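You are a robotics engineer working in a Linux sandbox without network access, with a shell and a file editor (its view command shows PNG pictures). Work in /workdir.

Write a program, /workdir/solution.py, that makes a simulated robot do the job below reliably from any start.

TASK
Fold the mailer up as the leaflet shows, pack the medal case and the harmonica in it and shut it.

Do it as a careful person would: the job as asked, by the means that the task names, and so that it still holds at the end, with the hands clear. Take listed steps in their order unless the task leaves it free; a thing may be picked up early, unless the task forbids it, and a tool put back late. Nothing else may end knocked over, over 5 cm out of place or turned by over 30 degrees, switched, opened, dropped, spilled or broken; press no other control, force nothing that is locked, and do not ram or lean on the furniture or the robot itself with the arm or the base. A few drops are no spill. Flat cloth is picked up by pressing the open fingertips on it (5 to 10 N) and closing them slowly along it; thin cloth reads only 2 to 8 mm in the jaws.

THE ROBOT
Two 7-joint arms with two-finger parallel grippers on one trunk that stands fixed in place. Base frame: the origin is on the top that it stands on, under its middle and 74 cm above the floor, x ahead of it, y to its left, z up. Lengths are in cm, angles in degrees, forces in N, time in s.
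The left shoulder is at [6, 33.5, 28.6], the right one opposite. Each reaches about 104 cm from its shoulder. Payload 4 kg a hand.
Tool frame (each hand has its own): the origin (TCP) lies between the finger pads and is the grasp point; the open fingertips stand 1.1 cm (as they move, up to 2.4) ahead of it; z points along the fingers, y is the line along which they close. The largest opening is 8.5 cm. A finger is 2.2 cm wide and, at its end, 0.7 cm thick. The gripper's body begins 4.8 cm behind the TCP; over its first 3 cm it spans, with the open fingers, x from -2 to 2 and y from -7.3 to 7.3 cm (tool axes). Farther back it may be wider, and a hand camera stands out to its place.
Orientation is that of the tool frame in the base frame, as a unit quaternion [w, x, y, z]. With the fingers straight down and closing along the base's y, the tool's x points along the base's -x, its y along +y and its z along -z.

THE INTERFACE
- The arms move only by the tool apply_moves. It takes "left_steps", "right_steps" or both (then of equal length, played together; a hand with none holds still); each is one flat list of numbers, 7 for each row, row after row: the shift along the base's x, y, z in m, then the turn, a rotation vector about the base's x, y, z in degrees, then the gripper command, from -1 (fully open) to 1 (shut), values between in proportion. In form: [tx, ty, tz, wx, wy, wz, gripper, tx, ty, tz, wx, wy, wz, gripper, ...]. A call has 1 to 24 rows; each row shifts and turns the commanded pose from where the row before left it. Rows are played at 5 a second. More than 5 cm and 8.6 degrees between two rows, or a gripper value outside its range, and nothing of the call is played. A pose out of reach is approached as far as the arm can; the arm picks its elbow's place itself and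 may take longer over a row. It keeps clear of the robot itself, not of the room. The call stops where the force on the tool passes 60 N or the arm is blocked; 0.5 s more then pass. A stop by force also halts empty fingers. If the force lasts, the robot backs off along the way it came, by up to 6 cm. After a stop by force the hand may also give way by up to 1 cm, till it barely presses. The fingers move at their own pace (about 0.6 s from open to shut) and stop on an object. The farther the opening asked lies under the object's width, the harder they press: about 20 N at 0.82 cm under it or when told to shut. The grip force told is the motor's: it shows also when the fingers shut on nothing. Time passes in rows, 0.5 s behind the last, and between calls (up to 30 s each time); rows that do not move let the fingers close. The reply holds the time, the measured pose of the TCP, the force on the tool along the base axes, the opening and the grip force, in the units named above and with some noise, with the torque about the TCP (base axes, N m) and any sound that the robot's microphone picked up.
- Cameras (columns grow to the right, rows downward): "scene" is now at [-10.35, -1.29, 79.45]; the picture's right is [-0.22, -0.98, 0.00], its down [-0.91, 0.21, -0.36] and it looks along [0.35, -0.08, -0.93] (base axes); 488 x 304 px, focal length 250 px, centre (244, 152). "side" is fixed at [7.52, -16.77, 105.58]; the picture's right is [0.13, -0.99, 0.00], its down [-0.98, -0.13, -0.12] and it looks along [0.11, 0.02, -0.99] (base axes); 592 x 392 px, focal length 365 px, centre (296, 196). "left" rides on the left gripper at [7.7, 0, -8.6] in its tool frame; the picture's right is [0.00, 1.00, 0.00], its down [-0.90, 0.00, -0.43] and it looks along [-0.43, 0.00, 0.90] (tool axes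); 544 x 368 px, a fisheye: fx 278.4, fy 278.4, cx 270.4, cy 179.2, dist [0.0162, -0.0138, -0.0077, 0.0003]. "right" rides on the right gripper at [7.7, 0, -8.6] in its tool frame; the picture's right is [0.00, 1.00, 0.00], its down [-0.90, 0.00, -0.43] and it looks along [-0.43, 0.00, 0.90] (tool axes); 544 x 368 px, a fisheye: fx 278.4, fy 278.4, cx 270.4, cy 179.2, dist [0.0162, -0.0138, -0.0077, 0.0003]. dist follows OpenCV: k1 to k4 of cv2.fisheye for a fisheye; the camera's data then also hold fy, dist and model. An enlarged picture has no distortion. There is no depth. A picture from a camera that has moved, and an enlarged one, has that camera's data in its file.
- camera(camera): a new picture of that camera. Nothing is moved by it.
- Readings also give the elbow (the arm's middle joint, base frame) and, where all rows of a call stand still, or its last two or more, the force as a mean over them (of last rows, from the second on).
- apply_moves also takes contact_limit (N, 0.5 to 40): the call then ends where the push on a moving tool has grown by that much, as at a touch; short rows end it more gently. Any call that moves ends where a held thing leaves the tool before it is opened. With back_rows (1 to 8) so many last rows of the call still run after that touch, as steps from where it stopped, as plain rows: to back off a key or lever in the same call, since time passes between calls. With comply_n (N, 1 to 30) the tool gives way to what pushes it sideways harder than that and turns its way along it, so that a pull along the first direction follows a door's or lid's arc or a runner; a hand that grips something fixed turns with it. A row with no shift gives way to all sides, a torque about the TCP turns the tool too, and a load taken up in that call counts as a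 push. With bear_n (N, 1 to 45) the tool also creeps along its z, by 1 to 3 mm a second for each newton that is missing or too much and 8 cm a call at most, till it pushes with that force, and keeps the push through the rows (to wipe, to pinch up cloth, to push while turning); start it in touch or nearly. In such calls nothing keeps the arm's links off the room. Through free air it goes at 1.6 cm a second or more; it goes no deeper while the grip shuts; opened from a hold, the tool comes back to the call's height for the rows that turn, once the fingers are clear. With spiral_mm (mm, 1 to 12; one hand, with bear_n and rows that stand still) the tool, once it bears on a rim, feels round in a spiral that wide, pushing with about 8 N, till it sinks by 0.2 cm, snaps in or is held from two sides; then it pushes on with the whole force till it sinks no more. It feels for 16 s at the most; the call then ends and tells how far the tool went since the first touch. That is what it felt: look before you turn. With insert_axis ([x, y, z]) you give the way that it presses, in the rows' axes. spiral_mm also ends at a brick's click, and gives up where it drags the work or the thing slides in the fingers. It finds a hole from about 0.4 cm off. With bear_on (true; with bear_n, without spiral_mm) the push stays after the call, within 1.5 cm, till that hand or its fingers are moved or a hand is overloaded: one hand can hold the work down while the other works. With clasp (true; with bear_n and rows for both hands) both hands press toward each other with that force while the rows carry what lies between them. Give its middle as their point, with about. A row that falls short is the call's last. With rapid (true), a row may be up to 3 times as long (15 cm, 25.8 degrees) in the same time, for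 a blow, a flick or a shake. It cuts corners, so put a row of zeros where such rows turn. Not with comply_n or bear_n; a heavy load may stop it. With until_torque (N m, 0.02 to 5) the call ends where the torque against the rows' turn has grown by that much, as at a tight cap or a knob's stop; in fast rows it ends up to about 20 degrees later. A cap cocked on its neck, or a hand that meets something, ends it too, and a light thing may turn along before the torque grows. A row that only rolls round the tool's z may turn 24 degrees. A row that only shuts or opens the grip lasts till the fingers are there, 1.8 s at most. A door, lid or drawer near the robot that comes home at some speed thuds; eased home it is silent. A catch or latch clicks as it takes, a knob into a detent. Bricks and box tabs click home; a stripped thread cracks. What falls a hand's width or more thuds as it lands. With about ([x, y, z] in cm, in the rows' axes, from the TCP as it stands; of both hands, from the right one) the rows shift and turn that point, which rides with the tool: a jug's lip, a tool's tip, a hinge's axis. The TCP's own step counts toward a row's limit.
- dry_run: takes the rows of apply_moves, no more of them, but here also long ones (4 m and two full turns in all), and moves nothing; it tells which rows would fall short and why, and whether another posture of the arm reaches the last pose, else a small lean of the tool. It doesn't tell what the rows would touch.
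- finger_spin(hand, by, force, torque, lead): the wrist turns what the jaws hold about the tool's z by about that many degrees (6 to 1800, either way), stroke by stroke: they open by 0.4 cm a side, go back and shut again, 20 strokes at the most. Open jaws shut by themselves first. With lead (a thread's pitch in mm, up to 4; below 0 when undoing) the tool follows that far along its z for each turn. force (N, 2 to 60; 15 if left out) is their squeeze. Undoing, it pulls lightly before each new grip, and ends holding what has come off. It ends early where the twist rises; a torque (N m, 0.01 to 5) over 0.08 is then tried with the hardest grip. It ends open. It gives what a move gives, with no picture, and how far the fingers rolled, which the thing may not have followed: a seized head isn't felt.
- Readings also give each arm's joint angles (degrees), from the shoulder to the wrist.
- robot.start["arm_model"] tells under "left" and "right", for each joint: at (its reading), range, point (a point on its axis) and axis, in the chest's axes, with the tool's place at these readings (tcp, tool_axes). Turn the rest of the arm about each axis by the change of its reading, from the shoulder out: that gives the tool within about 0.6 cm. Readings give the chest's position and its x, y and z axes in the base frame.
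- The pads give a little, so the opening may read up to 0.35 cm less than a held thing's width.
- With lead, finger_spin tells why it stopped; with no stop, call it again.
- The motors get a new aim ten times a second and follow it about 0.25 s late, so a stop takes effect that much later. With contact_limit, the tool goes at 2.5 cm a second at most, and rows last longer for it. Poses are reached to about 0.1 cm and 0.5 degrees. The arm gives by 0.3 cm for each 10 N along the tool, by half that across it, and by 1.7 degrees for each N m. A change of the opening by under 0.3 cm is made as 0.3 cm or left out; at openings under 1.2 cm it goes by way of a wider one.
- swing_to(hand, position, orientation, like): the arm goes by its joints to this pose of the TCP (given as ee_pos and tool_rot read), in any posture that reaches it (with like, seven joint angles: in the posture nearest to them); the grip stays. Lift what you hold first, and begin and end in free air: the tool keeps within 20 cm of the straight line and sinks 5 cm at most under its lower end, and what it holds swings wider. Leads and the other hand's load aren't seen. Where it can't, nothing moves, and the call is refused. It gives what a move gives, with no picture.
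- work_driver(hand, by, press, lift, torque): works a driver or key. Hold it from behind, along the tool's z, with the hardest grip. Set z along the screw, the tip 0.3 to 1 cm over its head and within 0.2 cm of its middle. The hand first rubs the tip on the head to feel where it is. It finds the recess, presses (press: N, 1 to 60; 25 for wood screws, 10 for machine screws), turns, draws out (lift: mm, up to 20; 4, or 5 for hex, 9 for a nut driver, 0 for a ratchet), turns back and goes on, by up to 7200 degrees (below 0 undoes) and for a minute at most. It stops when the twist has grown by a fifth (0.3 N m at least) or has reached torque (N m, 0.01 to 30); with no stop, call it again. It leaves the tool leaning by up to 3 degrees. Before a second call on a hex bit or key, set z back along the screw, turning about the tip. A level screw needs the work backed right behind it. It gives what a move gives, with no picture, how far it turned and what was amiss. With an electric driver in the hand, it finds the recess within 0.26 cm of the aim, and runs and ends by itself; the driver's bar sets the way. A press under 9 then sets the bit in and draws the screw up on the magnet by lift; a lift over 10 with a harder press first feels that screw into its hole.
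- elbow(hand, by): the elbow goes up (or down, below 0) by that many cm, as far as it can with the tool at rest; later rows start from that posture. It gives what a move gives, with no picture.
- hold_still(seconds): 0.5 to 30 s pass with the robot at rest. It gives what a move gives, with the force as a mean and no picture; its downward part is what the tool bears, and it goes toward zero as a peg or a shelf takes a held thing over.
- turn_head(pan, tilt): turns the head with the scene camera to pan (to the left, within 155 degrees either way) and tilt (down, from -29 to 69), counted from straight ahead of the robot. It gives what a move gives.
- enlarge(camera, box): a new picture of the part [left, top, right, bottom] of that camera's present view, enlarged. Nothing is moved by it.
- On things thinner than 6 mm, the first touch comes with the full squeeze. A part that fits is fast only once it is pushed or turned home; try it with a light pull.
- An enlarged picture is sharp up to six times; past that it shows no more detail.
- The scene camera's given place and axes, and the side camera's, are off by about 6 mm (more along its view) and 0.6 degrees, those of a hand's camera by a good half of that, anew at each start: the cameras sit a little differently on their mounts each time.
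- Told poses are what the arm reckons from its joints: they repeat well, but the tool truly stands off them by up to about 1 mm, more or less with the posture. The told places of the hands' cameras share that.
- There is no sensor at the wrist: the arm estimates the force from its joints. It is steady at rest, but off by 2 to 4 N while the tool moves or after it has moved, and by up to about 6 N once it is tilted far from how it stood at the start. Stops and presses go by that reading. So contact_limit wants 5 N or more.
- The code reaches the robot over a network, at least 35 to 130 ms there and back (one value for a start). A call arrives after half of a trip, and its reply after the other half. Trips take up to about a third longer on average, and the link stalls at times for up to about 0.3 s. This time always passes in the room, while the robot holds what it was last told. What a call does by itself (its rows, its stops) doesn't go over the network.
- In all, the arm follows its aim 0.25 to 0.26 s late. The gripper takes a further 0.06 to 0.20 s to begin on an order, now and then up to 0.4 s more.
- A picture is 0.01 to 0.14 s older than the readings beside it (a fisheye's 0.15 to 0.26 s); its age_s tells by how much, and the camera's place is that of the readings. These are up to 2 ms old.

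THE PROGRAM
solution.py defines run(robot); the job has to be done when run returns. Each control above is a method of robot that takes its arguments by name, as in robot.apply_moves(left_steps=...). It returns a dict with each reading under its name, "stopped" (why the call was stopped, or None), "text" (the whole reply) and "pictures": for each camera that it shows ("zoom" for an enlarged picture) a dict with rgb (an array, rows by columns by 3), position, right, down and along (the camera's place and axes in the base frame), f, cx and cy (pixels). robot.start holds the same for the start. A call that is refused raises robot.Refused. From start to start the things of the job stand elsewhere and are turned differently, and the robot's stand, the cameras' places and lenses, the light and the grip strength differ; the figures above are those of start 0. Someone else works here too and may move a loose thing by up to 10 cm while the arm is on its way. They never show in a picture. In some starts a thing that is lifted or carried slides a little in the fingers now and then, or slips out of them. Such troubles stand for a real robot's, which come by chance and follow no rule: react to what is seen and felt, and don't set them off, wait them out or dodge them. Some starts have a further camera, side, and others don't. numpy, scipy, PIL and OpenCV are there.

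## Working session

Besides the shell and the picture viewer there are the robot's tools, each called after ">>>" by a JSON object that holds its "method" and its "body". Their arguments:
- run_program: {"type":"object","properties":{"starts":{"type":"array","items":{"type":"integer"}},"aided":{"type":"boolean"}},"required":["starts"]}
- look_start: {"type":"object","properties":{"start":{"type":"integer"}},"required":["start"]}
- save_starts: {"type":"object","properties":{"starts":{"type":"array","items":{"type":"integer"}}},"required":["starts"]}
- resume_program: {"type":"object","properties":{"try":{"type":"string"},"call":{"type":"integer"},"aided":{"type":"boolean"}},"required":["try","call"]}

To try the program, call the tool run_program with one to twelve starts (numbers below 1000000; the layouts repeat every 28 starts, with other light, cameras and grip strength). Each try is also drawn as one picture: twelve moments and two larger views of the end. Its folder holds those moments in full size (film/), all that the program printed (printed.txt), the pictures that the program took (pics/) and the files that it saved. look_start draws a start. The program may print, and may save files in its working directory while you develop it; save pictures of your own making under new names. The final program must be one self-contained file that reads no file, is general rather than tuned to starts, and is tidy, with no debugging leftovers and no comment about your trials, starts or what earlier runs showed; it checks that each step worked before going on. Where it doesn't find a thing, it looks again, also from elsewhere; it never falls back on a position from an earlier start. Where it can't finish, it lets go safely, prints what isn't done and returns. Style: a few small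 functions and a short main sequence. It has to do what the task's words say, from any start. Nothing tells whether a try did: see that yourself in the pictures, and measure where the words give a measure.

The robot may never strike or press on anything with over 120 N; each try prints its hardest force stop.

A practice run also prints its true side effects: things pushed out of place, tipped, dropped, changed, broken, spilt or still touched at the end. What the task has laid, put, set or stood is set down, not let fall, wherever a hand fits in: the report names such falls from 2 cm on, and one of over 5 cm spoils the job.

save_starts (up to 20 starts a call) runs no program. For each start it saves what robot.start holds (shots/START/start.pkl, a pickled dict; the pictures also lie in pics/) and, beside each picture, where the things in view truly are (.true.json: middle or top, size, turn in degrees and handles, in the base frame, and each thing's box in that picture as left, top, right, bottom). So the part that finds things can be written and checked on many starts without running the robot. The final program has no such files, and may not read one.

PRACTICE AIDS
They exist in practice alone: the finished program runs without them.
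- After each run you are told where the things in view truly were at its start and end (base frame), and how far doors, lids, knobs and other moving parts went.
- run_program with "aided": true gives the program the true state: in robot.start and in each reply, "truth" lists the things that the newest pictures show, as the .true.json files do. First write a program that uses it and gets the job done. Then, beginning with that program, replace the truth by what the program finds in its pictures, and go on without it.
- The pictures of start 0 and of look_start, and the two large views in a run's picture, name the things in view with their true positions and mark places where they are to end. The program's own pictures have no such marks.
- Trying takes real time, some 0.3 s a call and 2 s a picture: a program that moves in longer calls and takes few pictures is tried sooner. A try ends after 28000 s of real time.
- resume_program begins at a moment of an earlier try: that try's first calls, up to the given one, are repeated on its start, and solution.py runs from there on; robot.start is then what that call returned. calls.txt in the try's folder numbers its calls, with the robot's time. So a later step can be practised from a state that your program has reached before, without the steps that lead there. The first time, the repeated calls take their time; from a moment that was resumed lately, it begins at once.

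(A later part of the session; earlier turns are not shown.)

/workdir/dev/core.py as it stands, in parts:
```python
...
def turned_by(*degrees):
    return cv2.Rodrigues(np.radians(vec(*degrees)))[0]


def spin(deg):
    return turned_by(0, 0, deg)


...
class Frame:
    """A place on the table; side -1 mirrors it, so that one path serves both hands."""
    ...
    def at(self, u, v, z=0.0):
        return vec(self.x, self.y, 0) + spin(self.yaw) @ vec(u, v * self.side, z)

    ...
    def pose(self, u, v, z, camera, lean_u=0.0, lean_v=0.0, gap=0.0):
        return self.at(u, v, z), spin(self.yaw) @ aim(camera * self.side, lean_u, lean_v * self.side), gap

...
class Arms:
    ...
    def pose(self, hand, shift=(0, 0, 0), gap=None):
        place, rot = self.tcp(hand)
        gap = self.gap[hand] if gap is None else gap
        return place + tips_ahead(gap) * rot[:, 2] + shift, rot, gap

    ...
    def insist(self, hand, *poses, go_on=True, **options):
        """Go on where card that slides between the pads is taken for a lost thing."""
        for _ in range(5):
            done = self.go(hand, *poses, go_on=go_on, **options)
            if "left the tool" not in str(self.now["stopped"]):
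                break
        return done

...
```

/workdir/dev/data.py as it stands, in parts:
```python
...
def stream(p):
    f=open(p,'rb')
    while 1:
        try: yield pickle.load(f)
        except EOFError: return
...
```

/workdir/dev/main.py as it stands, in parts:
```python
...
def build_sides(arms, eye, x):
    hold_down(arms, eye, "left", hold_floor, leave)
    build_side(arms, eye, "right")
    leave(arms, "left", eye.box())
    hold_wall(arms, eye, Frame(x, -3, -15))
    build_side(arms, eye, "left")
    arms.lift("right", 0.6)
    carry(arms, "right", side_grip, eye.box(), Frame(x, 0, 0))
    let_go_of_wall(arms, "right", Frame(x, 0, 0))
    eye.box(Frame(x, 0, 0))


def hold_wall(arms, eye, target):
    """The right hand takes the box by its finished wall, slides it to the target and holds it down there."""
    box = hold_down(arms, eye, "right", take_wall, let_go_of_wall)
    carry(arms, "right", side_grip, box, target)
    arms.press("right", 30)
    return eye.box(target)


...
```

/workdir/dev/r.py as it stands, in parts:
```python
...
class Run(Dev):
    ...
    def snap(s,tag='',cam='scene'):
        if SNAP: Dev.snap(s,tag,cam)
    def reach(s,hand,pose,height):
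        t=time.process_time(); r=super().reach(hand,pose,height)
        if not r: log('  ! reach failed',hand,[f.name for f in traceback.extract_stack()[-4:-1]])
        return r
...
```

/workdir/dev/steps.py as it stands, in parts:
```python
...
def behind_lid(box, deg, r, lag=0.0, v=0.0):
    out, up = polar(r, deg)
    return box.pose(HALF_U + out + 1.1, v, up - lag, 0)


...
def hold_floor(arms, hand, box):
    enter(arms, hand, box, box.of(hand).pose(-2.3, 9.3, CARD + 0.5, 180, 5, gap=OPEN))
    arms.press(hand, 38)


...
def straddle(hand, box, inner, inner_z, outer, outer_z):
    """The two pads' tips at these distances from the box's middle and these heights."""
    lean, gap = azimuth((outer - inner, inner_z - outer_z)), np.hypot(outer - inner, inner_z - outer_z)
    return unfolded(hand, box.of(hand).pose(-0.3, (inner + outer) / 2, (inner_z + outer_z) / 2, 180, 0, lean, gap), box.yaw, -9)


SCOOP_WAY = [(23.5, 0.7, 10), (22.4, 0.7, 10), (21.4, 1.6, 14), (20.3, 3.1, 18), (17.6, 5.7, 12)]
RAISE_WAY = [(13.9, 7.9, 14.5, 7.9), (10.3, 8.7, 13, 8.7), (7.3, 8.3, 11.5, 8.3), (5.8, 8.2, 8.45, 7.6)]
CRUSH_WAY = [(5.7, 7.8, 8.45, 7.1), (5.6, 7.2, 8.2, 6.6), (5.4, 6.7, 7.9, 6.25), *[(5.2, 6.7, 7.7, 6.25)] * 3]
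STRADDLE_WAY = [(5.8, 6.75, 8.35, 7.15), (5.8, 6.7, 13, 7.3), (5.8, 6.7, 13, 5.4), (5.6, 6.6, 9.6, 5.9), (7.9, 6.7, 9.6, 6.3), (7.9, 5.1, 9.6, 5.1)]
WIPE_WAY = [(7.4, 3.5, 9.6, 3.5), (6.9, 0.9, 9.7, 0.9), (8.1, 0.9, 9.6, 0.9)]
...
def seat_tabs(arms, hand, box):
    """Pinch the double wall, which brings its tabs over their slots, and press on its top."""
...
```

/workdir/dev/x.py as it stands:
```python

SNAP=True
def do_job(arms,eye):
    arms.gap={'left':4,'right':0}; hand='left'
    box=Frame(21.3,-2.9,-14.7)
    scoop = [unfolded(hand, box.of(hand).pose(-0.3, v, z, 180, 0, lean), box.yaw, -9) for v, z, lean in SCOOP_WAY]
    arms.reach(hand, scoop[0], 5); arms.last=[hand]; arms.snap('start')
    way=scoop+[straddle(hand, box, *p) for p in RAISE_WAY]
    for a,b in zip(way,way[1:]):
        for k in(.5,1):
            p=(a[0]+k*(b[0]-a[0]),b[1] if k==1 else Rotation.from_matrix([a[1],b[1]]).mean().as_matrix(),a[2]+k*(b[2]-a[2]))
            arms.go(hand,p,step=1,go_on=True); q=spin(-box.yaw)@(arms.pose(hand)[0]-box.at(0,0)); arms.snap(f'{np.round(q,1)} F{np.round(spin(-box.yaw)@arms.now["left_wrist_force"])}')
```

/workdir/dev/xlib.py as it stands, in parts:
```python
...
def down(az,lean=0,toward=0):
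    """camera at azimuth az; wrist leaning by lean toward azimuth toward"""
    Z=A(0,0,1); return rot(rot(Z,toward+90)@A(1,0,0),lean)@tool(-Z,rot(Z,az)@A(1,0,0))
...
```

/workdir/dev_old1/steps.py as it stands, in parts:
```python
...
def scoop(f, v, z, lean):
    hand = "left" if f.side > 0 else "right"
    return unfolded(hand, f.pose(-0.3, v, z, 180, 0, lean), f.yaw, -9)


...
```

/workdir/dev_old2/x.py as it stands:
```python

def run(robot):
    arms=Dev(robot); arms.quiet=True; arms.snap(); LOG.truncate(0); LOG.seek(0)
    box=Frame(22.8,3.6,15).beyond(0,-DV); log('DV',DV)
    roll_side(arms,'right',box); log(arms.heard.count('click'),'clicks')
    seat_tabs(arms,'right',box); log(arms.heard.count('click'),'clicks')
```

```bash
cd /workdir && dev/lg | cut -c1-200
```

```text
#4 t731 start BW=91 FW=91 LBE=92 LFE=89 LIW=20 LWT=1 D=9 RFE=90 RIW=92 ROW=90 RWT=89 box=(21.1,-2.9,-15.0,0) meda=(28.0,-44.2,1.0,89.0,0) harm=(28.0,41.8,1.0,156.0,0)
#6 t732 [-0.3 23.   0.8] F[-1.  1.  1.] 
#8 t733 [-0.3 22.9  0.9] F[-1. 10.  6.] LIW=22 lF[1,10,6]g0.0
#10 t734 [-0.2 22.   1.2] F[-1.  3.  4.] LIW=31 LWT=5 lF[0,3,4]g0.0
#12 t734 [-0.2 21.5  1.7] F[-1.  1.  3.] LIW=34 LOW=1 LWT=7 RWT=88 lF[-1,1,3]g0.0
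#14 t735 [-0.3 20.9  2.4] F[0. 3. 2.] LIW=36 LOW=3 LWT=8
#16 t736 [-0.2 20.4  3.2] F[0. 1. 1.] LIW=37 LOW=7 LWT=9
#18 t737 [-0.2 19.   4.5] F[0. 1. 2.] LIW=45 LDW=-1 LOW=10 LWT=12
#20 t738 [-0.3 17.7  5.7] F[-2.  3.  4.] LIW=50 LOW=17 LWT=14 box=(21.2,-2.9,-15.0,0) lF[-1,4,4]g0.0
#22 t740 [-0.2 16.   6.9] F[-2.  2.  3.] LIW=60 LOW=27 LWT=13
#24 t741 [-0.3 14.4  8.1] F[0. 3. 3.] LIW=64 LOW=35 box=(21.2,-2.9,-15.0,1)
#26 t742 [-0.4 13.5  8.4] F[ 1. 10.  1.] LIW=70 LOW=33 box=(21.1,-2.9,-15.0,3) lF[3,9,1]g1.7
#28 t743 [-0.3 11.7  8.9] F[-0.  2.  2.] LIW=83 LDW=-2 LOW=38 LWT=12 box=(21.1,-2.9,-15.0,0)
#30 t744 [-0.3 10.6  8.7] F[-0.  0.  2.] LIW=84 LOW=28 LWT=9
#32 t745 [-0.3  9.4  8.5] F[0. 2. 4.] LIW=88 LOW=30 LWT=10 lF[1,2,4]g4.2
#34 t747 [-0.3  8.3  8.3] F[0. 0. 3.] LIW=97 LOW=35
#36 t748 [-0.3  7.2  8. ] F[1. 0. 1.] LIW=49 LOW=15
DONE 748.0 cpu 0.8
```

```bash
cd /workdir && cat > /tmp/a.py <<'EOF'
exec(open('/workdir/dev/vt.py').read())
for run,lo,hi in(('081_start19',266,277),('091_start19',273,279)):
    for n,paths,cur,st_,k,who in stream(f'/workdir/runs/{run}/paths.pkl'):
        if lo<=n<hi and 'left' in paths and k.get('step')==1:
            b=Frame(21.3,-3.15,-15) if run[:3]=='081' else Frame(21.1,-2.9,-15)
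            print(run,n,who[-2:],k)
            for p in [cur['left']]+list(paths['left']): print('  ',np.round(spin(15)@(p[0]-b.at(0,0)),2),np.round(np.degrees(np.arcsin((spin(15)@-p[1][:,2])[:2])),1),round(p[2],2))
EOF
python /tmp/a.py; grep -n -B3 -A12 "^def roll_side" dev_old2/steps.py | head -30; grep -n -A9 "^def unfolded" dev_old2/core.py
```

```text
081_start19 275 ['roll_side', 'go'] {'step': 1, 'go_on': True}
   [-0.33 23.63  0.77] [4.5 9.8] 0.0
   [-0.22 22.47  0.78] [ 4. 10.] 0.0
   [-0.22 21.47  1.67] [ 4. 14.] 0.0
   [-0.22 20.37  3.17] [ 4. 18.] 0.0
   [-0.22 17.67  5.7 ] [ 0. 12.] 0.0
   [-0.22 14.27  8.07] [-9.  0.] 0.6
   [-0.22 11.72  8.87] [-9.  0.] 2.7
   [-0.22  9.47  8.47] [-9.  0.] 4.2
   [-0.22  7.2   8.07] [-9.  12.6] 2.72
091_start19 276 ['roll_side', 'go'] {'step': 1, 'go_on': True}
   [-0.22 23.54  0.8 ] [ 3.8 10. ] 0.0
   [-0.19 22.49  0.78] [ 4. 10.] 0.0
   [-0.19 21.49  1.67] [ 4. 14.] 0.0
   [-0.19 20.39  3.17] [ 4. 18.] 0.0
   [-0.18 17.69  5.72] [ 1. 12.] 0.0
   [-0.17 14.29  8.07] [-9. -0.] 0.6
   [-0.16 11.74  8.87] [-9. -0.] 2.7
   [-0.16  9.49  8.47] [-9. -0.] 4.2
   [-0.15  7.22  8.07] [-9.  12.6] 2.72
191-PINCH_WAY = [(8.62, 0.9, 9.38, 0.9), *[(9, 0.9, 9, 0.9)] * 4, (9, 0.5, 9, 0.5), *[(7.3, 0.8, 10.7, 0.8)] * 3, (7.3, 8, 10.7, 8)]
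192-
193-
194:def roll_side(arms, hand, box):
195-    """Scoop the side up, crush its top creases, and wipe the inner wall down inside."""
196-    scoop = [unfolded(hand, box.of(hand).pose(-0.3, v, z, 180, 0, lean), box.yaw, -9) for v, z, lean in SCOOP_WAY]
197-    arms.reach(hand, scoop[0], 5)
198-    arms.go(hand, *scoop[1:], *[straddle(hand, box, *p) for p in RAISE_WAY], step=1, go_on=True)
199-    arms.snap('up')
200-    for part in CRUSH_WAY, STRADDLE_WAY, WIPE_WAY:
201-        for p in part:
202-            arms.insist(hand, straddle(hand, box, *p), step=0.5)
203-        arms.snap('part')
204-
205-
206-def seat_tabs(arms, hand, box):
72:def unfolded(hand, pose, yaw=0.0, least=0):
73-    """The pose, tipped toward that azimuth just so far that the arm takes it easily."""
74-    tip, rot, gap = pose
75-    axis = np.cross(spin(yaw)[:, 0], rot[:, 2])
76-    for deg in range(least, 40):
77-        tipped = Rotation.from_rotvec(deg * axis / np.linalg.norm(axis), degrees=True).as_matrix() @ rot
78-        if easy(hand, tip, tipped):
79-            break
80-    return tip + UP * 1.1 * abs(tipped[2, 0]), tipped, gap
81-
```

```bash
cd /workdir && python - <<'EOF'
p='dev/steps.py'; s=open(p).read()
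s=s.replace("(20.3, 3.1, 18), (17.6, 5.7, 12)]","(20.3, 3.1, 18), (17.9, 4.2, 14), (16.2, 4.8, 8)]")
s=s.replace("RAISE_WAY = [(13.9, 7.9, 14.5, 7.9), (10.3","RAISE_WAY = [(14.3, 6.3, 14.9, 6.3), (12.2, 7.5, 13.8, 7.5), (10.3")
open(p,'w').write(s)
EOF
cat >> dev/x.py <<'EOF'
    for part in CRUSH_WAY, STRADDLE_WAY, WIPE_WAY:
        for p in part:
            arms.insist(hand, straddle(hand, box, *p), step=0.5)
        arms.snap('part')
    seat_tabs(arms,hand,box)
EOF
dev/mk model see eye items steps lid main r x
```

```text
(no output)
```

>>> {"method": "resume_program", "body": {"try": "091_start19", "call": 273, "aided": true}}

```text
start 19: the program ran to its end; ended at 784 s after 75 calls; force stops 0; side effects: kb box is still touched; kb box flap is still touched; kb box right side is still touched; kb box right inner is still touched; picture: runs/094_start19/film.png
truly, at the start (base frame, cm): mailer middle [20.2, -0.4, 0.2], turned 63.0 degrees; medal case middle [16.4, -39.7, 1.0], turned -122.0 degrees; mailer inside top [19.9, -0.2, 0.3], turned 63.0 degrees; harmonica middle [28.0, 41.8, 1.0], turned 156.0 degrees; mailer right front ear middle [33.2, 5.8, 0.2], turned to -0.0 degrees (shut 90.0, open 0.0); mailer right inner wall middle [29.1, 16.8, 0.2], turned to 0.0 degrees (shut 90.0, open 0.0); mailer right wall top middle [27.5, 13.8, 0.2], turned to 0.0 degrees (shut 90.0, open 0.0); mailer right outer wall middle [25.9, 10.7, 0.2], turned to -0.0 degrees (shut 90.0, open 0.0); mailer front wall middle [28.0, -4.4, 0.2], turned to 0.0 degrees (shut 90.0, open 0.0); mailer right back ear middle [17.8, 13.8, 0.2], turned to 0.0 degrees (shut 90.0, open 0.0); fan vane middle [-1.5, -78.7, 3.0], turned -90.0 degrees;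 fan vane middle [-1.5, -66.3, 3.0], turned 90.0 degrees; mailer back wall middle [12.4, 3.6, 0.2], turned to -0.0 degrees (shut 90.0, open 0.0); mailer right lid wing middle [9.5, 16.9, 0.2], turned to 0.0 degrees (shut 90.0, open 0.0)
truly, at the end (base frame, cm): mailer middle [21.2, -2.8, 0.2], turned -105.0 degrees; medal case middle [28.0, -44.2, 1.0], turned 89.0 degrees; mailer inside top [21.5, -2.9, 0.3], turned -105.0 degrees; harmonica middle [28.0, 41.8, 1.0], turned 156.0 degrees; mailer right front ear middle [15.8, -10.7, 3.1], turned to 89.5 degrees (shut 90.0, open 0.0); mailer right outer wall middle [18.7, -11.8, 3.3], turned to 89.6 degrees (shut 90.0, open 0.0); mailer right inner wall middle [18.9, -11.2, 3.4], turned to 92.0 degrees (shut 90.0, open 0.0); mailer right wall top middle [18.8, -11.5, 6.5], turned to 88.5 degrees (shut 90.0, open 0.0); mailer left lid wing middle [28.5, 6.1, 11.9], turned to -1.2 degrees (shut 90.0, open 0.0); mailer left front ear middle [20.5, 6.7, 3.1], turned to 89.1 degrees (shut 90.0, open 0.0); mailer left back ear middle [26.5, 5.1, 3.2], turned to 89.1 degrees (shut 90.0, open 0.0); mailer front wall middle [15.7, -1.3, 3.3], turned to 90.8 degrees (shut 90.0, open 0.0); mailer lid middle [25.7, -4.0, 11.9], turned to 8.7 degrees (shut 90.0, open 0.0); mailer left outer wall middle [24.4, 9.2, 0.8], turned to 10.8 degrees (shut 90.0, open 0.0); mailer left inner wall middle [25.7, 14.3, 4.2], turned to 49.0 degrees (shut 90.0, open 0.0); mailer right lid wing middle [23.0, -14.2, 11.9], turned to -0.3 degrees (shut 90.0, open 0.0)
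truly, parts that move: mailer right front ear turns from 90 (shut) to 0 (open) degrees: -0 at the start, -0 to 89.7 on the way, 89.5 at the end; mailer right inner wall turns from 90 (shut) to 0 (open) degrees: 0 at the start, 0 to 92 on the way, 92 at the end; mailer right wall top turns from 90 (shut) to 0 (open) degrees: 0 at the start, 0 to 88.6 on the way, 88.5 at the end; mailer right outer wall turns from 90 (shut) to 0 (open) degrees: -0 at the start, -0 to 90.2 on the way, 89.6 at the end; mailer front wall turns from 90 (shut) to 0 (open) degrees: 0 at the start, 0 to 91 on the way, 90.8 at the end; mailer right back ear turns from 90 (shut) to 0 (open) degrees: 0 at the start, 0 to 0 on the way, 0 at the end; mailer back wall turns from 90 (shut) to 0 (open) degrees: -0 at the start, -0 to 90.7 on the way, 90.4 at the end; mailer right lid wing turns from 90 (shut) to 0 (open) degrees: 0 at the start, -0.3 to 0 on the way, -0.3 at the end
```

```bash
cd /workdir && dev/lg | cut -c1-200
```

```text
#4 t731 start BW=91 FW=91 LBE=92 LFE=89 LIW=20 LWT=1 D=9 RFE=90 RIW=92 ROW=90 RWT=89 box=(21.1,-2.9,-15.0,0) meda=(28.0,-44.2,1.0,89.0,0) harm=(28.0,41.8,1.0,156.0,0)
#6 t732 [-0.2 23.   0.8] F[-1.  1.  2.] 
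#8 t733 [-0.2 22.9  0.9] F[-2. 11.  5.] LIW=22 RWT=88 lF[1,11,5]g0.0
#10 t734 [-0.3 22.   1.3] F[1. 4. 2.] LIW=30 LWT=5 lF[2,4,2]g0.0
#12 t734 [-0.2 21.5  1.7] F[0. 3. 3.] LIW=35 LWT=7 lF[1,3,3]g0.0
#14 t735 [-0.2 20.9  2.5] F[0. 2. 1.] LIW=36 LOW=4 LWT=8
#16 t736 [-0.2 20.4  3.2] F[-1.  1. -1.] LOW=8 LWT=9
#18 t737 [-0.2 19.1  3.8] F[-1.  2.  2.] LIW=46 LWT=12
#20 t738 [-0.3 18.   4.3] F[-1.  3.  3.] LIW=56 LDW=-1 LOW=9 LWT=13 box=(21.2,-2.9,-15.0,0) lF[0,3,3]g0.0
#22 t739 [-0.2 17.2  4.5] F[-1.  4. -0.] LIW=67 LOW=11 lF[0,4,0]g0.0
#24 t740 [-0.2 16.3  4.9] F[1. 4. 2.] LIW=76 LOW=13 lF[2,3,2]g0.0
#26 t742 [-0.2 15.5  5.6] F[-0.  2.  2.] LIW=81 LOW=21 LWT=12
#28 t743 [-0.2 14.7  6.5] F[-1.  3.  1.] LIW=85 LOW=26 LWT=11
#30 t744 [-0.2 13.8  7.2] F[-1. -0.  1.] LIW=89 LOW=30
#32 t745 [-0.2 13.1  7.7] F[0. 1. 3.] LIW=92 LOW=32 LWT=10
#34 t746 [-0.2 12.4  8.3] F[-1.  3.  2.] LIW=85 LOW=18 LWT=6
#36 t748 [-0.2 11.7  8.9] F[ 0. -1.  1.] LIW=49 LOW=12 LWT=0
#38 t749 [-0.2 10.6  8.7] F[0. 0. 1.] 
#40 t750 [-0.2  9.4  8.4] F[0. 1. 2.] 
#42 t751 [-0.2  8.3  8.3] F[ 0. -1.  2.] 
#44 t752 [-0.2  7.2  8. ] F[-1.  1.  3.] 
#51 t758 part D=11 box=(21.2,-2.9,-15.0,1) lF[1,4,4]g2.7
#58 t765 part BW=90 D=9 box=(21.2,-2.8,-15.0,0)
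#62 t769 part box=(21.1,-2.8,-15.0,0)
#73 t779 pinched LBE=89 LOW=11
#75 t784 seated box=(21.2,-2.8,-15.0,0)
DONE 783.8 cpu 1.1
```

```bash
cd /workdir && python - <<'EOF'
import re
p='dev/steps.py'; s=open(p).read()
s=s.replace("(20.3, 3.1, 18), (17.9, 4.2, 14), (16.2, 4.8, 8)]","(20.3, 3.1, 18), (19.1, 5.3, 18), (17.2, 6.9, 12)]")
s=re.sub(r"RAISE_WAY = .*","RAISE_WAY = [(14.9, 8.4, 15.5, 8.4), (12.5, 9.3, 14, 9.3), (10, 9.4, 13, 9.4), (7.3, 8.7, 11.5, 8.7), (5.8, 8.2, 8.45, 7.6)]",s)
open(p,'w').write(s)
p='dev/x.py'; s=open(p).read().replace('for k in(.5,1):','for k in(1,):'); open(p,'w').write(s)
EOF
dev/mk model see eye items steps lid main r x
```

```text
(no output)
```

>>> {"method": "resume_program", "body": {"try": "091_start19", "call": 273, "aided": true}}

```text
start 19: the program ran to its end; ended at 775 s after 55 calls; force stops 0; side effects: kb box is still touched; kb box flap is still touched; kb box right side is still touched; kb box right inner is still touched; picture: runs/095_start19/film.png
truly, at the start (base frame, cm): mailer middle [20.2, -0.4, 0.2], turned 63.0 degrees; medal case middle [16.4, -39.7, 1.0], turned -122.0 degrees; mailer inside top [19.9, -0.2, 0.3], turned 63.0 degrees; harmonica middle [28.0, 41.8, 1.0], turned 156.0 degrees; mailer right front ear middle [33.2, 5.8, 0.2], turned to -0.0 degrees (shut 90.0, open 0.0); mailer right inner wall middle [29.1, 16.8, 0.2], turned to 0.0 degrees (shut 90.0, open 0.0); mailer right wall top middle [27.5, 13.8, 0.2], turned to 0.0 degrees (shut 90.0, open 0.0); mailer right outer wall middle [25.9, 10.7, 0.2], turned to -0.0 degrees (shut 90.0, open 0.0); mailer front wall middle [28.0, -4.4, 0.2], turned to 0.0 degrees (shut 90.0, open 0.0); mailer right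 back ear middle [17.8, 13.8, 0.2], turned to 0.0 degrees (shut 90.0, open 0.0); fan vane middle [-1.5, -78.7, 3.0], turned -90.0 degrees; fan vane middle [-1.5, -66.3, 3.0], turned 90.0 degrees; mailer back wall middle [12.4, 3.6, 0.2], turned to -0.0 degrees (shut 90.0, open 0.0); mailer right lid wing middle [9.5, 16.9, 0.2], turned to 0.0 degrees (shut 90.0, open 0.0)
truly, at the end (base frame, cm): mailer middle [21.2, -2.8, 0.2], turned -105.0 degrees; medal case middle [28.0, -44.2, 1.0], turned 89.0 degrees; mailer inside top [21.6, -2.9, 0.3], turned -105.0 degrees; harmonica middle [28.0, 41.8, 1.0], turned 156.0 degrees; mailer right front ear middle [15.8, -10.7, 3.1], turned to 89.5 degrees (shut 90.0, open 0.0); mailer right outer wall middle [18.8, -11.9, 3.3], turned to 89.6 degrees (shut 90.0, open 0.0); mailer right inner wall middle [18.9, -11.2, 3.4], turned to 92.2 degrees (shut 90.0, open 0.0); mailer right wall top middle [18.8, -11.5, 6.5], turned to 88.3 degrees (shut 90.0, open 0.0); mailer left lid wing middle [28.6, 6.1, 11.9], turned to -1.4 degrees (shut 90.0, open 0.0); mailer left front ear middle [20.5, 6.7, 3.1], turned to 89.2 degrees (shut 90.0, open 0.0); mailer left back ear middle [26.5, 5.1, 3.2], turned to 89.1 degrees (shut 90.0, open 0.0); mailer front wall middle [15.8, -1.4, 3.3], turned to 90.9 degrees (shut 90.0, open 0.0); mailer lid middle [25.8, -4.1, 11.9], turned to 8.2 degrees (shut 90.0, open 0.0); mailer left outer wall middle [24.4, 9.2, 0.8], turned to 11.3 degrees (shut 90.0, open 0.0); mailer left inner wall middle [25.8, 14.4, 4.1], turned to 46.8 degrees (shut 90.0, open 0.0); mailer right lid wing middle [23.1, -14.2, 11.9], turned to -0.3 degrees (shut 90.0, open 0.0)
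truly, parts that move: mailer right front ear turns from 90 (shut) to 0 (open) degrees: -0 at the start, -0 to 89.9 on the way, 89.5 at the end; mailer right inner wall turns from 90 (shut) to 0 (open) degrees: 0 at the start, 0 to 92.3 on the way, 92.2 at the end; mailer right wall top turns from 90 (shut) to 0 (open) degrees: 0 at the start, 0 to 88.6 on the way, 88.3 at the end; mailer right outer wall turns from 90 (shut) to 0 (open) degrees: -0 at the start, -0 to 90.4 on the way, 89.6 at the end; mailer front wall turns from 90 (shut) to 0 (open) degrees: 0 at the start, 0 to 91 on the way, 90.9 at the end; mailer right back ear turns from 90 (shut) to 0 (open) degrees: 0 at the start, 0 to 0 on the way, 0 at the end; mailer back wall turns from 90 (shut) to 0 (open) degrees: -0 at the start, -0 to 90.7 on the way, 90.4 at the end; mailer right lid wing turns from 90 (shut) to 0 (open) degrees: 0 at the start, -0.3 to 0 on the way, -0.3 at the end
```

```bash
cd /workdir && dev/lg | cut -c1-200
```

```text
#4 t731 start BW=91 FW=91 LBE=92 LFE=89 LIW=20 LWT=1 D=9 RFE=90 RIW=92 ROW=90 RWT=89 box=(21.1,-2.9,-15.0,0) meda=(28.0,-44.2,1.0,89.0,0) harm=(28.0,41.8,1.0,156.0,0)
#6 t732 [-0.3 22.9  0.9] F[ 1. 12.  6.] LIW=22 lF[4,11,6]g0.0
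#8 t733 [-0.3 21.5  1.7] F[-2.  3.  4.] LIW=34 LOW=1 LWT=7 RWT=88 lF[-1,4,4]g0.0
#10 t734 [-0.3 20.4  3.1] F[-1.  2.  2.] LIW=38 LOW=6 LWT=9
#12 t735 [-0.3 19.2  5.3] F[1. 2. 1.] LIW=39 LDW=-1 LOW=16 LWT=10
#14 t737 [-0.3 17.2  7. ] F[0. 1. 0.] LIW=45 LOW=24 LWT=13 box=(21.2,-2.9,-15.0,0)
#16 t738 [-0.3 15.3  8.6] F[-1.  2.  4.] LIW=51 LOW=38 lF[-1,2,4]g0.5
#18 t739 [-0.4 13.8  9.4] F[ 1. 10. -0.] LIW=58 LOW=36 LWT=14 box=(21.1,-3.0,-15.0,3) lF[3,9,0]g1.6
#20 t740 [-0.3 11.5  9.6] F[-2.  3.  2.] LIW=66 LOW=35 LWT=9 box=(21.1,-3.0,-15.0,0) lF[-1,4,2]g3.2
#22 t742 [-0.3  9.5  8.9] F[-1.  1.  1.] LIW=80 LDW=-2 LWT=12 box=(21.1,-2.9,-15.0,0)
#24 t743 [-0.3  7.2  8.1] F[-2. -0.  2.] LIW=47 LDW=-1 LOW=13
#31 t748 part BW=90 LWT=-1 D=11 box=(21.2,-3.0,-15.0,1) lF[-1,5,5]g2.7
#38 t756 part D=9 box=(21.1,-2.9,-15.0,0)
#42 t760 part 
#53 t770 pinched LBE=89 LOW=11 D=8 box=(21.1,-2.8,-15.0,0)
#55 t774 seated box=(21.2,-2.8,-15.0,0)
DONE 774.5 cpu 1.2
```

```bash
cd /workdir
cat > dev/x.py <<'EOF'

SNAP=True
def do_job(arms,eye):
    arms.gap={'left':4,'right':8.5}; hand='left'
    box=Frame(22.7,3.6,15.7)
    arms.reach("left", behind_lid(box, 0, LONG + 1.3, 1.8), 12); arms.last=[hand]
    for a0 in range(0,120,12):
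        arms.go("left",*[behind_lid(box, a, LONG - 0.4, 1.8) for a in range(a0,a0+13,4)],step=1.6,go_on=True); arms.snap(f'a{a0+12}')
    for p in ((122, 16), (122, 7.5), (135, 6.6), (146.5, 6)):
        arms.go("left",behind_lid(box,*p),step=1.6,go_on=True); arms.snap(str(p))
EOF
dev/mk model see eye items steps lid main r x
```

```text
(no output)
```

>>> {"method": "resume_program", "body": {"try": "091_start19", "call": 116, "aided": true}}

```text
start 19: the program ran to its end; ended at 315 s after 31 calls; force stops 0; side effects: kb box back is still touched; kb box right inner is still touched; picture: runs/096_start19/film.png
truly, at the start (base frame, cm): mailer middle [20.2, -0.4, 0.2], turned 63.0 degrees; medal case middle [16.4, -39.7, 1.0], turned -122.0 degrees; mailer inside top [19.9, -0.2, 0.3], turned 63.0 degrees; harmonica middle [28.0, 41.8, 1.0], turned 156.0 degrees; mailer right front ear middle [33.2, 5.8, 0.2], turned to -0.0 degrees (shut 90.0, open 0.0); mailer right inner wall middle [29.1, 16.8, 0.2], turned to 0.0 degrees (shut 90.0, open 0.0); mailer right wall top middle [27.5, 13.8, 0.2], turned to 0.0 degrees (shut 90.0, open 0.0); mailer right outer wall middle [25.9, 10.7, 0.2], turned to -0.0 degrees (shut 90.0, open 0.0); mailer front wall middle [28.0, -4.4, 0.2], turned to 0.0 degrees (shut 90.0, open 0.0); mailer right back ear middle [17.8, 13.8, 0.2], turned to 0.0 degrees (shut 90.0, open 0.0); fan vane middle [-1.5, -78.7, 3.0], turned -90.0 degrees; fan vane middle [-1.5, -66.3, 3.0], turned 90.0 degrees; mailer back wall middle [12.4, 3.6, 0.2], turned to -0.0 degrees (shut 90.0, open 0.0); mailer right lid wing middle [9.5, 16.9, 0.2], turned to 0.0 degrees (shut 90.0, open 0.0)
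truly, at the end (base frame, cm): mailer middle [22.6, 3.7, 0.2], turned -74.0 degrees; medal case middle [28.0, -44.2, 1.0], turned 89.0 degrees; mailer inside top [22.9, 3.8, 0.3], turned -74.0 degrees; harmonica middle [28.0, 41.8, 1.0], turned 156.0 degrees; mailer right inner wall middle [27.9, -15.0, 0.1], turned to 0.9 degrees (shut 90.0, open 0.0); mailer right wall top middle [26.9, -11.7, 0.1], turned to -0.8 degrees (shut 90.0, open 0.0); mailer back wall middle [25.6, 4.6, 2.2], turned to 140.9 degrees (shut 90.0, open 0.0); mailer lid middle [18.5, 2.5, 6.5], turned to 14.1 degrees (shut 90.0, open 0.0); mailer right outer wall middle [26.0, -8.3, 0.2], turned to 0.0 degrees (shut 90.0, open 0.0); mailer right back ear middle [29.0, -6.4, 2.3], turned to -5.8 degrees (shut 90.0, open 0.0); mailer front wall middle [16.9, 2.1, 3.3], turned to 86.5 degrees (shut 90.0, open 0.0); mailer right front ear middle [19.7, -9.1, 3.1], turned to -8.6 degrees (shut 90.0, open 0.0); mailer right lid wing middle [21.4, -7.6, 6.5], turned to 0.0 degrees (shut 90.0, open 0.0); mailer left lid wing middle [15.6, 12.6, 6.4], turned to 0.4 degrees (shut 90.0, open 0.0); mailer left back ear middle [22.8, 15.7, 2.3], turned to -5.8 degrees (shut 90.0, open 0.0); mailer tuck flap middle [11.3, 0.5, 9.9], turned to 1.1 degrees (shut 90.0, open 0.0)
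truly, parts that move: mailer right front ear turns from 90 (shut) to 0 (open) degrees: -0 at the start, -21.4 to -0 on the way, -8.6 at the end; mailer right inner wall turns from 90 (shut) to 0 (open) degrees: 0 at the start, 0 to 1 on the way, 0.9 at the end; mailer right wall top turns from 90 (shut) to 0 (open) degrees: 0 at the start, -0.9 to 0.1 on the way, -0.8 at the end; mailer right outer wall turns from 90 (shut) to 0 (open) degrees: -0 at the start, -0 to 0.5 on the way, 0 at the end; mailer front wall turns from 90 (shut) to 0 (open) degrees: 0 at the start, 0 to 145.7 on the way, 86.5 at the end; mailer right back ear turns from 90 (shut) to 0 (open) degrees: 0 at the start, -5.8 to 0.6 on the way, -5.8 at the end; mailer back wall turns from 90 (shut) to 0 (open) degrees: -0 at the start, -0 to 140.9 on the way, 140.9 at the end; mailer right lid wing turns from 90 (shut) to 0 (open) degrees: 0 at the start, 0 to 0 on the way, 0 at the end
```

```bash
cd /workdir && dev/lg | cut -c1-200
```

```text
#5 t296 a12 BW=6 FW=87 LFE=-9 D=7 RBE=1 RFE=-9 RIW=1 RWT=-1 TF=2 box=(22.6,3.7,16.0,0) meda=(28.0,-44.2,1.0,89.0,0) harm=(28.0,41.8,1.0,156.0,0) lF[5,5,2]g0.0
#7 t297 a24 BW=13 D=14 TF=5 lF[5,2,3]g0.0
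#9 t298 a36 BW=17 D=24 TF=6 box=(22.6,3.7,16.0,1)
#11 t301 a48 BW=27 D=26 box=(22.6,3.7,16.0,0) lF[2,1,3]g0.0
#13 t302 a60 BW=37 D=29
#15 t304 a72 BW=49 D=30
#17 t305 a84 BW=62 D=29 TF=4
#19 t306 a96 BW=76 D=28
#21 t308 a108 BW=91 D=26
#23 t309 a120 BW=104 D=25
#25 t311 (122, 16) BW=109 FW=86 D=22 TF=1 lF[1,4,2]g0.0
#27 t313 (122, 7.5) BW=120 D=16 lF[0,1,4]g0.0
#29 t314 (135, 6.6) BW=135 LBE=-1 D=15 RBE=-1 lF[3,0,4]g0.0
#31 t314 (146.5, 6) BW=141 LBE=-6 D=14 RBE=-6 lF[1,4,24]g0.0
DONE 314.4 cpu 1.2
```

```bash
cd /workdir && python - <<'EOF'
p='dev/steps.py'; s=open(p).read()
s=s.replace('''def roll_side(arms, hand, box):
    """Scoop the side up, crush its top creases, and wipe the inner wall down inside."""
''','''def rock(arms, hand, box, deg):
    """Lean the holding hand toward the lid, about its fingertips."""
    tip, rot, gap = arms.pose(hand)
    arms.go(hand, (tip, turned_by(*deg * spin(box.yaw)[:, 1]) @ rot, gap), turn=1.5, bear_n=32, bear_on=True)


def roll_side(arms, hand, box):
    """Scoop the side up while the other hand keeps the lid's wing off it, crush its top creases, and wipe the inner wall down."""
''')
s=s.replace('''    arms.go(hand, *scoop[1:], *[straddle(hand, box, *p) for p in RAISE_WAY], step=1, go_on=True)
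    arms.snap('up')
''','''    rock(arms, OTHER[hand], box, 10)
    arms.snap('rocked')
    arms.go(hand, *scoop[1:], *[straddle(hand, box, *p) for p in RAISE_WAY], step=1)
    arms.snap('up')
    rock(arms, OTHER[hand], box, -10)
    arms.snap('back')
''')
open(p,'w').write(s)
EOF
cat > dev/x.py <<'EOF'

SNAP=True
def do_job(arms,eye):
    arms.gap={'left':4,'right':0}; hand='left'
    box=Frame(21.3,-2.9,-14.7); arms.snap('start')
    roll_side(arms,hand,box); seat_tabs(arms,hand,box)
EOF
dev/mk model see eye items steps lid main r x
```

```text
(no output)
```

>>> {"method": "resume_program", "body": {"try": "091_start19", "call": 273, "aided": true}}

```text
start 19: the program ran to its end; ended at 775 s after 43 calls; force stops 0; side effects: kb box is still touched; kb box right side is still touched; kb box right inner is still touched; picture: runs/097_start19/film.png
truly, at the start (base frame, cm): mailer middle [20.2, -0.4, 0.2], turned 63.0 degrees; medal case middle [16.4, -39.7, 1.0], turned -122.0 degrees; mailer inside top [19.9, -0.2, 0.3], turned 63.0 degrees; harmonica middle [28.0, 41.8, 1.0], turned 156.0 degrees; mailer right front ear middle [33.2, 5.8, 0.2], turned to -0.0 degrees (shut 90.0, open 0.0); mailer right inner wall middle [29.1, 16.8, 0.2], turned to 0.0 degrees (shut 90.0, open 0.0); mailer right wall top middle [27.5, 13.8, 0.2], turned to 0.0 degrees (shut 90.0, open 0.0); mailer right outer wall middle [25.9, 10.7, 0.2], turned to -0.0 degrees (shut 90.0, open 0.0); mailer front wall middle [28.0, -4.4, 0.2], turned to 0.0 degrees (shut 90.0, open 0.0); mailer right back ear middle [17.8, 13.8, 0.2], turned to 0.0 degrees (shut 90.0, open 0.0); fan vane middle [-1.5, -78.7, 3.0], turned -90.0 degrees; fan vane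 middle [-1.5, -66.3, 3.0], turned 90.0 degrees; mailer back wall middle [12.4, 3.6, 0.2], turned to -0.0 degrees (shut 90.0, open 0.0); mailer right lid wing middle [9.5, 16.9, 0.2], turned to 0.0 degrees (shut 90.0, open 0.0)
truly, at the end (base frame, cm): mailer middle [21.2, -2.8, 0.2], turned -105.0 degrees; medal case middle [28.0, -44.2, 1.0], turned 89.0 degrees; mailer inside top [21.5, -2.9, 0.3], turned -105.0 degrees; harmonica middle [28.0, 41.8, 1.0], turned 156.0 degrees; mailer right front ear middle [15.9, -10.7, 3.1], turned to 89.5 degrees (shut 90.0, open 0.0); mailer right outer wall middle [18.8, -11.8, 3.3], turned to 89.6 degrees (shut 90.0, open 0.0); mailer right inner wall middle [18.9, -11.2, 3.4], turned to 92.0 degrees (shut 90.0, open 0.0); mailer right wall top middle [18.8, -11.5, 6.5], turned to 88.5 degrees (shut 90.0, open 0.0); mailer left wall top middle [23.4, 5.9, 6.5], turned to 84.4 degrees (shut 90.0, open 0.0); mailer left lid wing middle [29.0, 6.0, 12.0], turned to -1.2 degrees (shut 90.0, open 0.0); mailer left inner wall middle [23.4, 5.6, 3.5], turned to 95.0 degrees (shut 90.0, open 0.0); mailer left outer wall middle [23.5, 6.2, 3.4], turned to 89.6 degrees (shut 90.0, open 0.0); mailer left front ear middle [20.4, 6.7, 3.2], turned to 89.9 degrees (shut 90.0, open 0.0); mailer left back ear middle [26.6, 5.1, 3.3], turned to 89.8 degrees (shut 90.0, open 0.0); mailer front wall middle [15.7, -1.4, 3.3], turned to 90.9 degrees (shut 90.0, open 0.0); mailer lid middle [26.3, -4.2, 11.9], turned to 6.5 degrees (shut 90.0, open 0.0)
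truly, parts that move: mailer right front ear turns from 90 (shut) to 0 (open) degrees: -0 at the start, -0 to 89.5 on the way, 89.5 at the end; mailer right inner wall turns from 90 (shut) to 0 (open) degrees: 0 at the start, 0 to 92.1 on the way, 92 at the end; mailer right wall top turns from 90 (shut) to 0 (open) degrees: 0 at the start, 0 to 88.6 on the way, 88.5 at the end; mailer right outer wall turns from 90 (shut) to 0 (open) degrees: -0 at the start, -0 to 89.6 on the way, 89.6 at the end; mailer front wall turns from 90 (shut) to 0 (open) degrees: 0 at the start, 0 to 91 on the way, 90.9 at the end; mailer right back ear turns from 90 (shut) to 0 (open) degrees: 0 at the start, 0 to 0 on the way, 0 at the end; mailer back wall turns from 90 (shut) to 0 (open) degrees: -0 at the start, -0 to 90.7 on the way, 87.3 at the end; mailer right lid wing turns from 90 (shut) to 0 (open) degrees: 0 at the start, -0.2 to 0 on the way, -0.2 at the end
```

```bash
cd /workdir && dev/lg | cut -c1-200
```

```text
#1 t723 start BW=91 FW=91 LBE=92 LFE=89 D=9 RFE=90 RIW=92 ROW=90 RWT=89 box=(21.1,-2.9,-15.0,0) meda=(28.0,-44.2,1.0,89.0,0) harm=(28.0,41.8,1.0,156.0,0)
#6 t733 rocked BW=88 LIW=20 LWT=1 D=0 RWT=88 rF[-5,-2,35]g0.9
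#9 t740 up LFE=90 LIW=60 LDW=-1 LOW=90 LWT=13 box=(21.2,-2.9,-15.0,0) lF[-2,-1,5]g2.8
#11 t742 back D=6 rF[2,-3,31]g0.9
#18 t748 part LFE=91 LIW=46 LWT=63 lF[-2,1,8]g2.7
#26 t757 part BW=87 LBE=90 LFE=90 LIW=57 LOW=89 LWT=92 lF[0,1,5]g1.7
#30 t762 part BW=88 LIW=98 LWT=74 box=(21.2,-2.8,-15.0,0) lF[-1,-4,8]g1.7
#41 t771 pinched BW=87 LIW=102 LOW=90 LWT=77 box=(21.1,-2.8,-15.0,0)
#42 t=775 l[23.2, 5.8, 8.7] F[0, 1, 1] g0.0 j48,19,-20,131,30,28,101 sw8 e15,23,68 heard: click, click
#43 t775 seated LIW=95 LWT=84 box=(21.2,-2.8,-15.0,0)
DONE 775.1 cpu 1.3
```

```bash
cd /workdir && sed -i 's/rock(arms, OTHER\[hand\], box, 10)/rock(arms, OTHER[hand], box, 7)/; s/rock(arms, OTHER\[hand\], box, -10)/rock(arms, OTHER[hand], box, -7)/' dev/steps.py && cat > dev/x.py <<'EOF'

SNAP=True
def do_job(arms,eye):
    arms.gap={'left':8.5,'right':4}; hand='right'
    box=Frame(22.8,3.9,16.4); arms.snap('start')
    roll_side(arms,hand,box); seat_tabs(arms,hand,box)
EOF
dev/mk model see eye items steps lid main r x
```

```text
(no output)
```

>>> {"method": "resume_program", "body": {"try": "091_start19", "call": 182, "aided": true}}

```text
start 19: the program ran to its end; ended at 547 s after 42 calls; force stops 0; side effects: kb box is still touched; kb box left side is still touched; picture: runs/098_start19/film.png
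truly, at the start (base frame, cm): mailer middle [20.2, -0.4, 0.2], turned 63.0 degrees; medal case middle [16.4, -39.7, 1.0], turned -122.0 degrees; mailer inside top [19.9, -0.2, 0.3], turned 63.0 degrees; harmonica middle [28.0, 41.8, 1.0], turned 156.0 degrees; mailer right front ear middle [33.2, 5.8, 0.2], turned to -0.0 degrees (shut 90.0, open 0.0); mailer right inner wall middle [29.1, 16.8, 0.2], turned to 0.0 degrees (shut 90.0, open 0.0); mailer right wall top middle [27.5, 13.8, 0.2], turned to 0.0 degrees (shut 90.0, open 0.0); mailer right outer wall middle [25.9, 10.7, 0.2], turned to -0.0 degrees (shut 90.0, open 0.0); mailer front wall middle [28.0, -4.4, 0.2], turned to 0.0 degrees (shut 90.0, open 0.0); mailer right back ear middle [17.8, 13.8, 0.2], turned to 0.0 degrees (shut 90.0, open 0.0); fan vane middle [-1.5, -78.7, 3.0], turned -90.0 degrees; fan vane middle [-1.5, -66.3, 3.0], turned 90.0 degrees; mailer back wall middle [12.4, 3.6, 0.2], turned to -0.0 degrees (shut 90.0, open 0.0); mailer right lid wing middle [9.5, 16.9, 0.2], turned to 0.0 degrees (shut 90.0, open 0.0)
truly, at the end (base frame, cm): mailer middle [22.6, 3.8, 0.2], turned -74.0 degrees; medal case middle [28.0, -44.2, 1.0], turned 89.0 degrees; mailer inside top [23.0, 3.9, 0.3], turned -74.0 degrees; harmonica middle [28.0, 41.8, 1.0], turned 156.0 degrees; mailer left outer wall middle [19.2, 15.8, 0.1], turned to -0.1 degrees (shut 90.0, open 0.0); mailer right wall top middle [25.1, -4.9, 6.5], turned to 81.3 degrees (shut 90.0, open 0.0); mailer left front ear middle [13.6, 13.1, 3.2], turned to -8.5 degrees (shut 90.0, open 0.0); mailer right lid wing middle [30.4, -4.9, 11.9], turned to -0.2 degrees (shut 90.0, open 0.0); mailer left wall top middle [18.2,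 19.2, 0.1], turned to 0.8 degrees (shut 90.0, open 0.0); mailer right inner wall middle [25.0, -4.5, 3.5], turned to 98.0 degrees (shut 90.0, open 0.0); mailer right outer wall middle [25.2, -5.2, 3.3], turned to 89.6 degrees (shut 90.0, open 0.0); mailer right front ear middle [22.0, -5.8, 3.3], turned to 89.5 degrees (shut 90.0, open 0.0); mailer right back ear middle [28.2, -4.0, 3.3], turned to 89.5 degrees (shut 90.0, open 0.0); mailer left back ear middle [25.4, 16.5, 3.2], turned to -9.2 degrees (shut 90.0, open 0.0); mailer front wall middle [17.1, 2.2, 3.3], turned to 88.0 degrees (shut 90.0, open 0.0); mailer left inner wall middle [17.3, 22.5, 0.2], turned to -0.0 degrees (shut 90.0, open 0.0)
truly, parts that move: mailer right front ear turns from 90 (shut) to 0 (open) degrees: -0 at the start, -8.7 to 155.7 on the way, 89.5 at the end; mailer right inner wall turns from 90 (shut) to 0 (open) degrees: 0 at the start, 0 to 104 on the way, 98 at the end; mailer right wall top turns from 90 (shut) to 0 (open) degrees: 0 at the start, -2.3 to 96.6 on the way, 81.3 at the end; mailer right outer wall turns from 90 (shut) to 0 (open) degrees: -0 at the start, -0.2 to 90.8 on the way, 89.6 at the end; mailer front wall turns from 90 (shut) to 0 (open) degrees: 0 at the start, 0 to 92.4 on the way, 88 at the end; mailer right back ear turns from 90 (shut) to 0 (open) degrees: 0 at the start, -22.6 to 159 on the way, 89.5 at the end; mailer back wall turns from 90 (shut) to 0 (open) degrees: -0 at the start, -0 to 145.9 on the way, 85.6 at the end; mailer right lid wing turns from 90 (shut) to 0 (open) degrees: 0 at the start, -0.3 to 0 on the way, -0.2 at the end
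```

```bash
cd /workdir && dev/lg | cut -c1-200
```

```text
#1 t494 start BW=87 FW=87 LBE=-9 LFE=-8 LWT=1 D=10 RBE=94 RFE=91 TF=1 box=(22.6,3.8,16.0,0) meda=(28.0,-44.2,1.0,89.0,0) harm=(28.0,41.8,1.0,156.0,0)
#6 t505 rocked BW=84 RIW=26 ROW=1 RWT=1 lF[0,1,36]g8.6
#9 t512 up RIW=62 ROW=90 RWT=12
#11 t514 back  lF[2,3,28]g8.6
#18 t520 part FW=86 RFE=97 RIW=48 ROW=91 RWT=65 rF[0,0,6]g2.5
#25 t528 part RBE=90 RFE=92 RIW=56 ROW=89 RWT=88 rF[1,1,6]g1.8
#29 t532 part BW=86 RBE=89 RFE=89 RIW=97 RWT=75 rF[-4,4,7]g1.8
#40 t543 pinched RBE=90 RFE=90 RIW=102 ROW=90 RWT=77
#41 t=547 r[25.0, -4.7, 8.7] F[0, 0, 0] g0.0 j47,20,-18,129,28,28,108 sw8 e16,-23,68 heard: click, click
#42 t547 seated FW=88 RIW=98 RWT=81
DONE 547.0 cpu 1.1
```

```bash
cd /workdir && python - <<'EOF'
p='dev/steps.py'; s=open(p).read()
s=s.replace('''    rock(arms, OTHER[hand], box, 7)
    arms.snap('rocked')
''','').replace('''    rock(arms, OTHER[hand], box, -7)
    arms.snap('back')
''','').replace("RAISE_WAY], step=1)","RAISE_WAY], step=1, go_on=True)")
s=s.replace("Scoop the side up while the other hand keeps the lid's wing off it, crush its top creases, and wipe the inner wall down.","Scoop the side up, crush its top creases, and wipe the inner wall down inside.")
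s=s.replace('''def rock(arms, hand, box, deg):
    """Lean the holding hand toward the lid, about its fingertips."""
    tip, rot, gap = arms.pose(hand)
    arms.go(hand, (tip, turned_by(*deg * spin(box.yaw)[:, 1]) @ rot, gap), turn=1.5, bear_n=32, bear_on=True)
''','''def keep_lid_back(arms, hand, box):
    """Lean the holding hand on the lid, whose wing would else catch the side as that comes up."""
    tip, rot, gap = arms.pose(hand)
    arms.go(hand, (tip, turned_by(*6 * spin(box.yaw)[:, 1]) @ rot, gap), turn=1.2, bear_n=32, bear_on=True)
''')
s=s.replace("CARD + 0.5, 180, 5, gap=OPEN","CARD + 0.5, 180, 7.5, gap=OPEN")
open(p,'w').write(s)
p='dev/main.py'; s=open(p).read()
s=s.replace('''    hold_wall(arms, eye, Frame(x, -3, -15))
''','''    keep_lid_back(arms, "right", hold_wall(arms, eye, Frame(x, -3, -15)))
''')
open(p,'w').write(s)
EOF
dev/mk model see eye items steps lid main r
```

```text
(no output)
```

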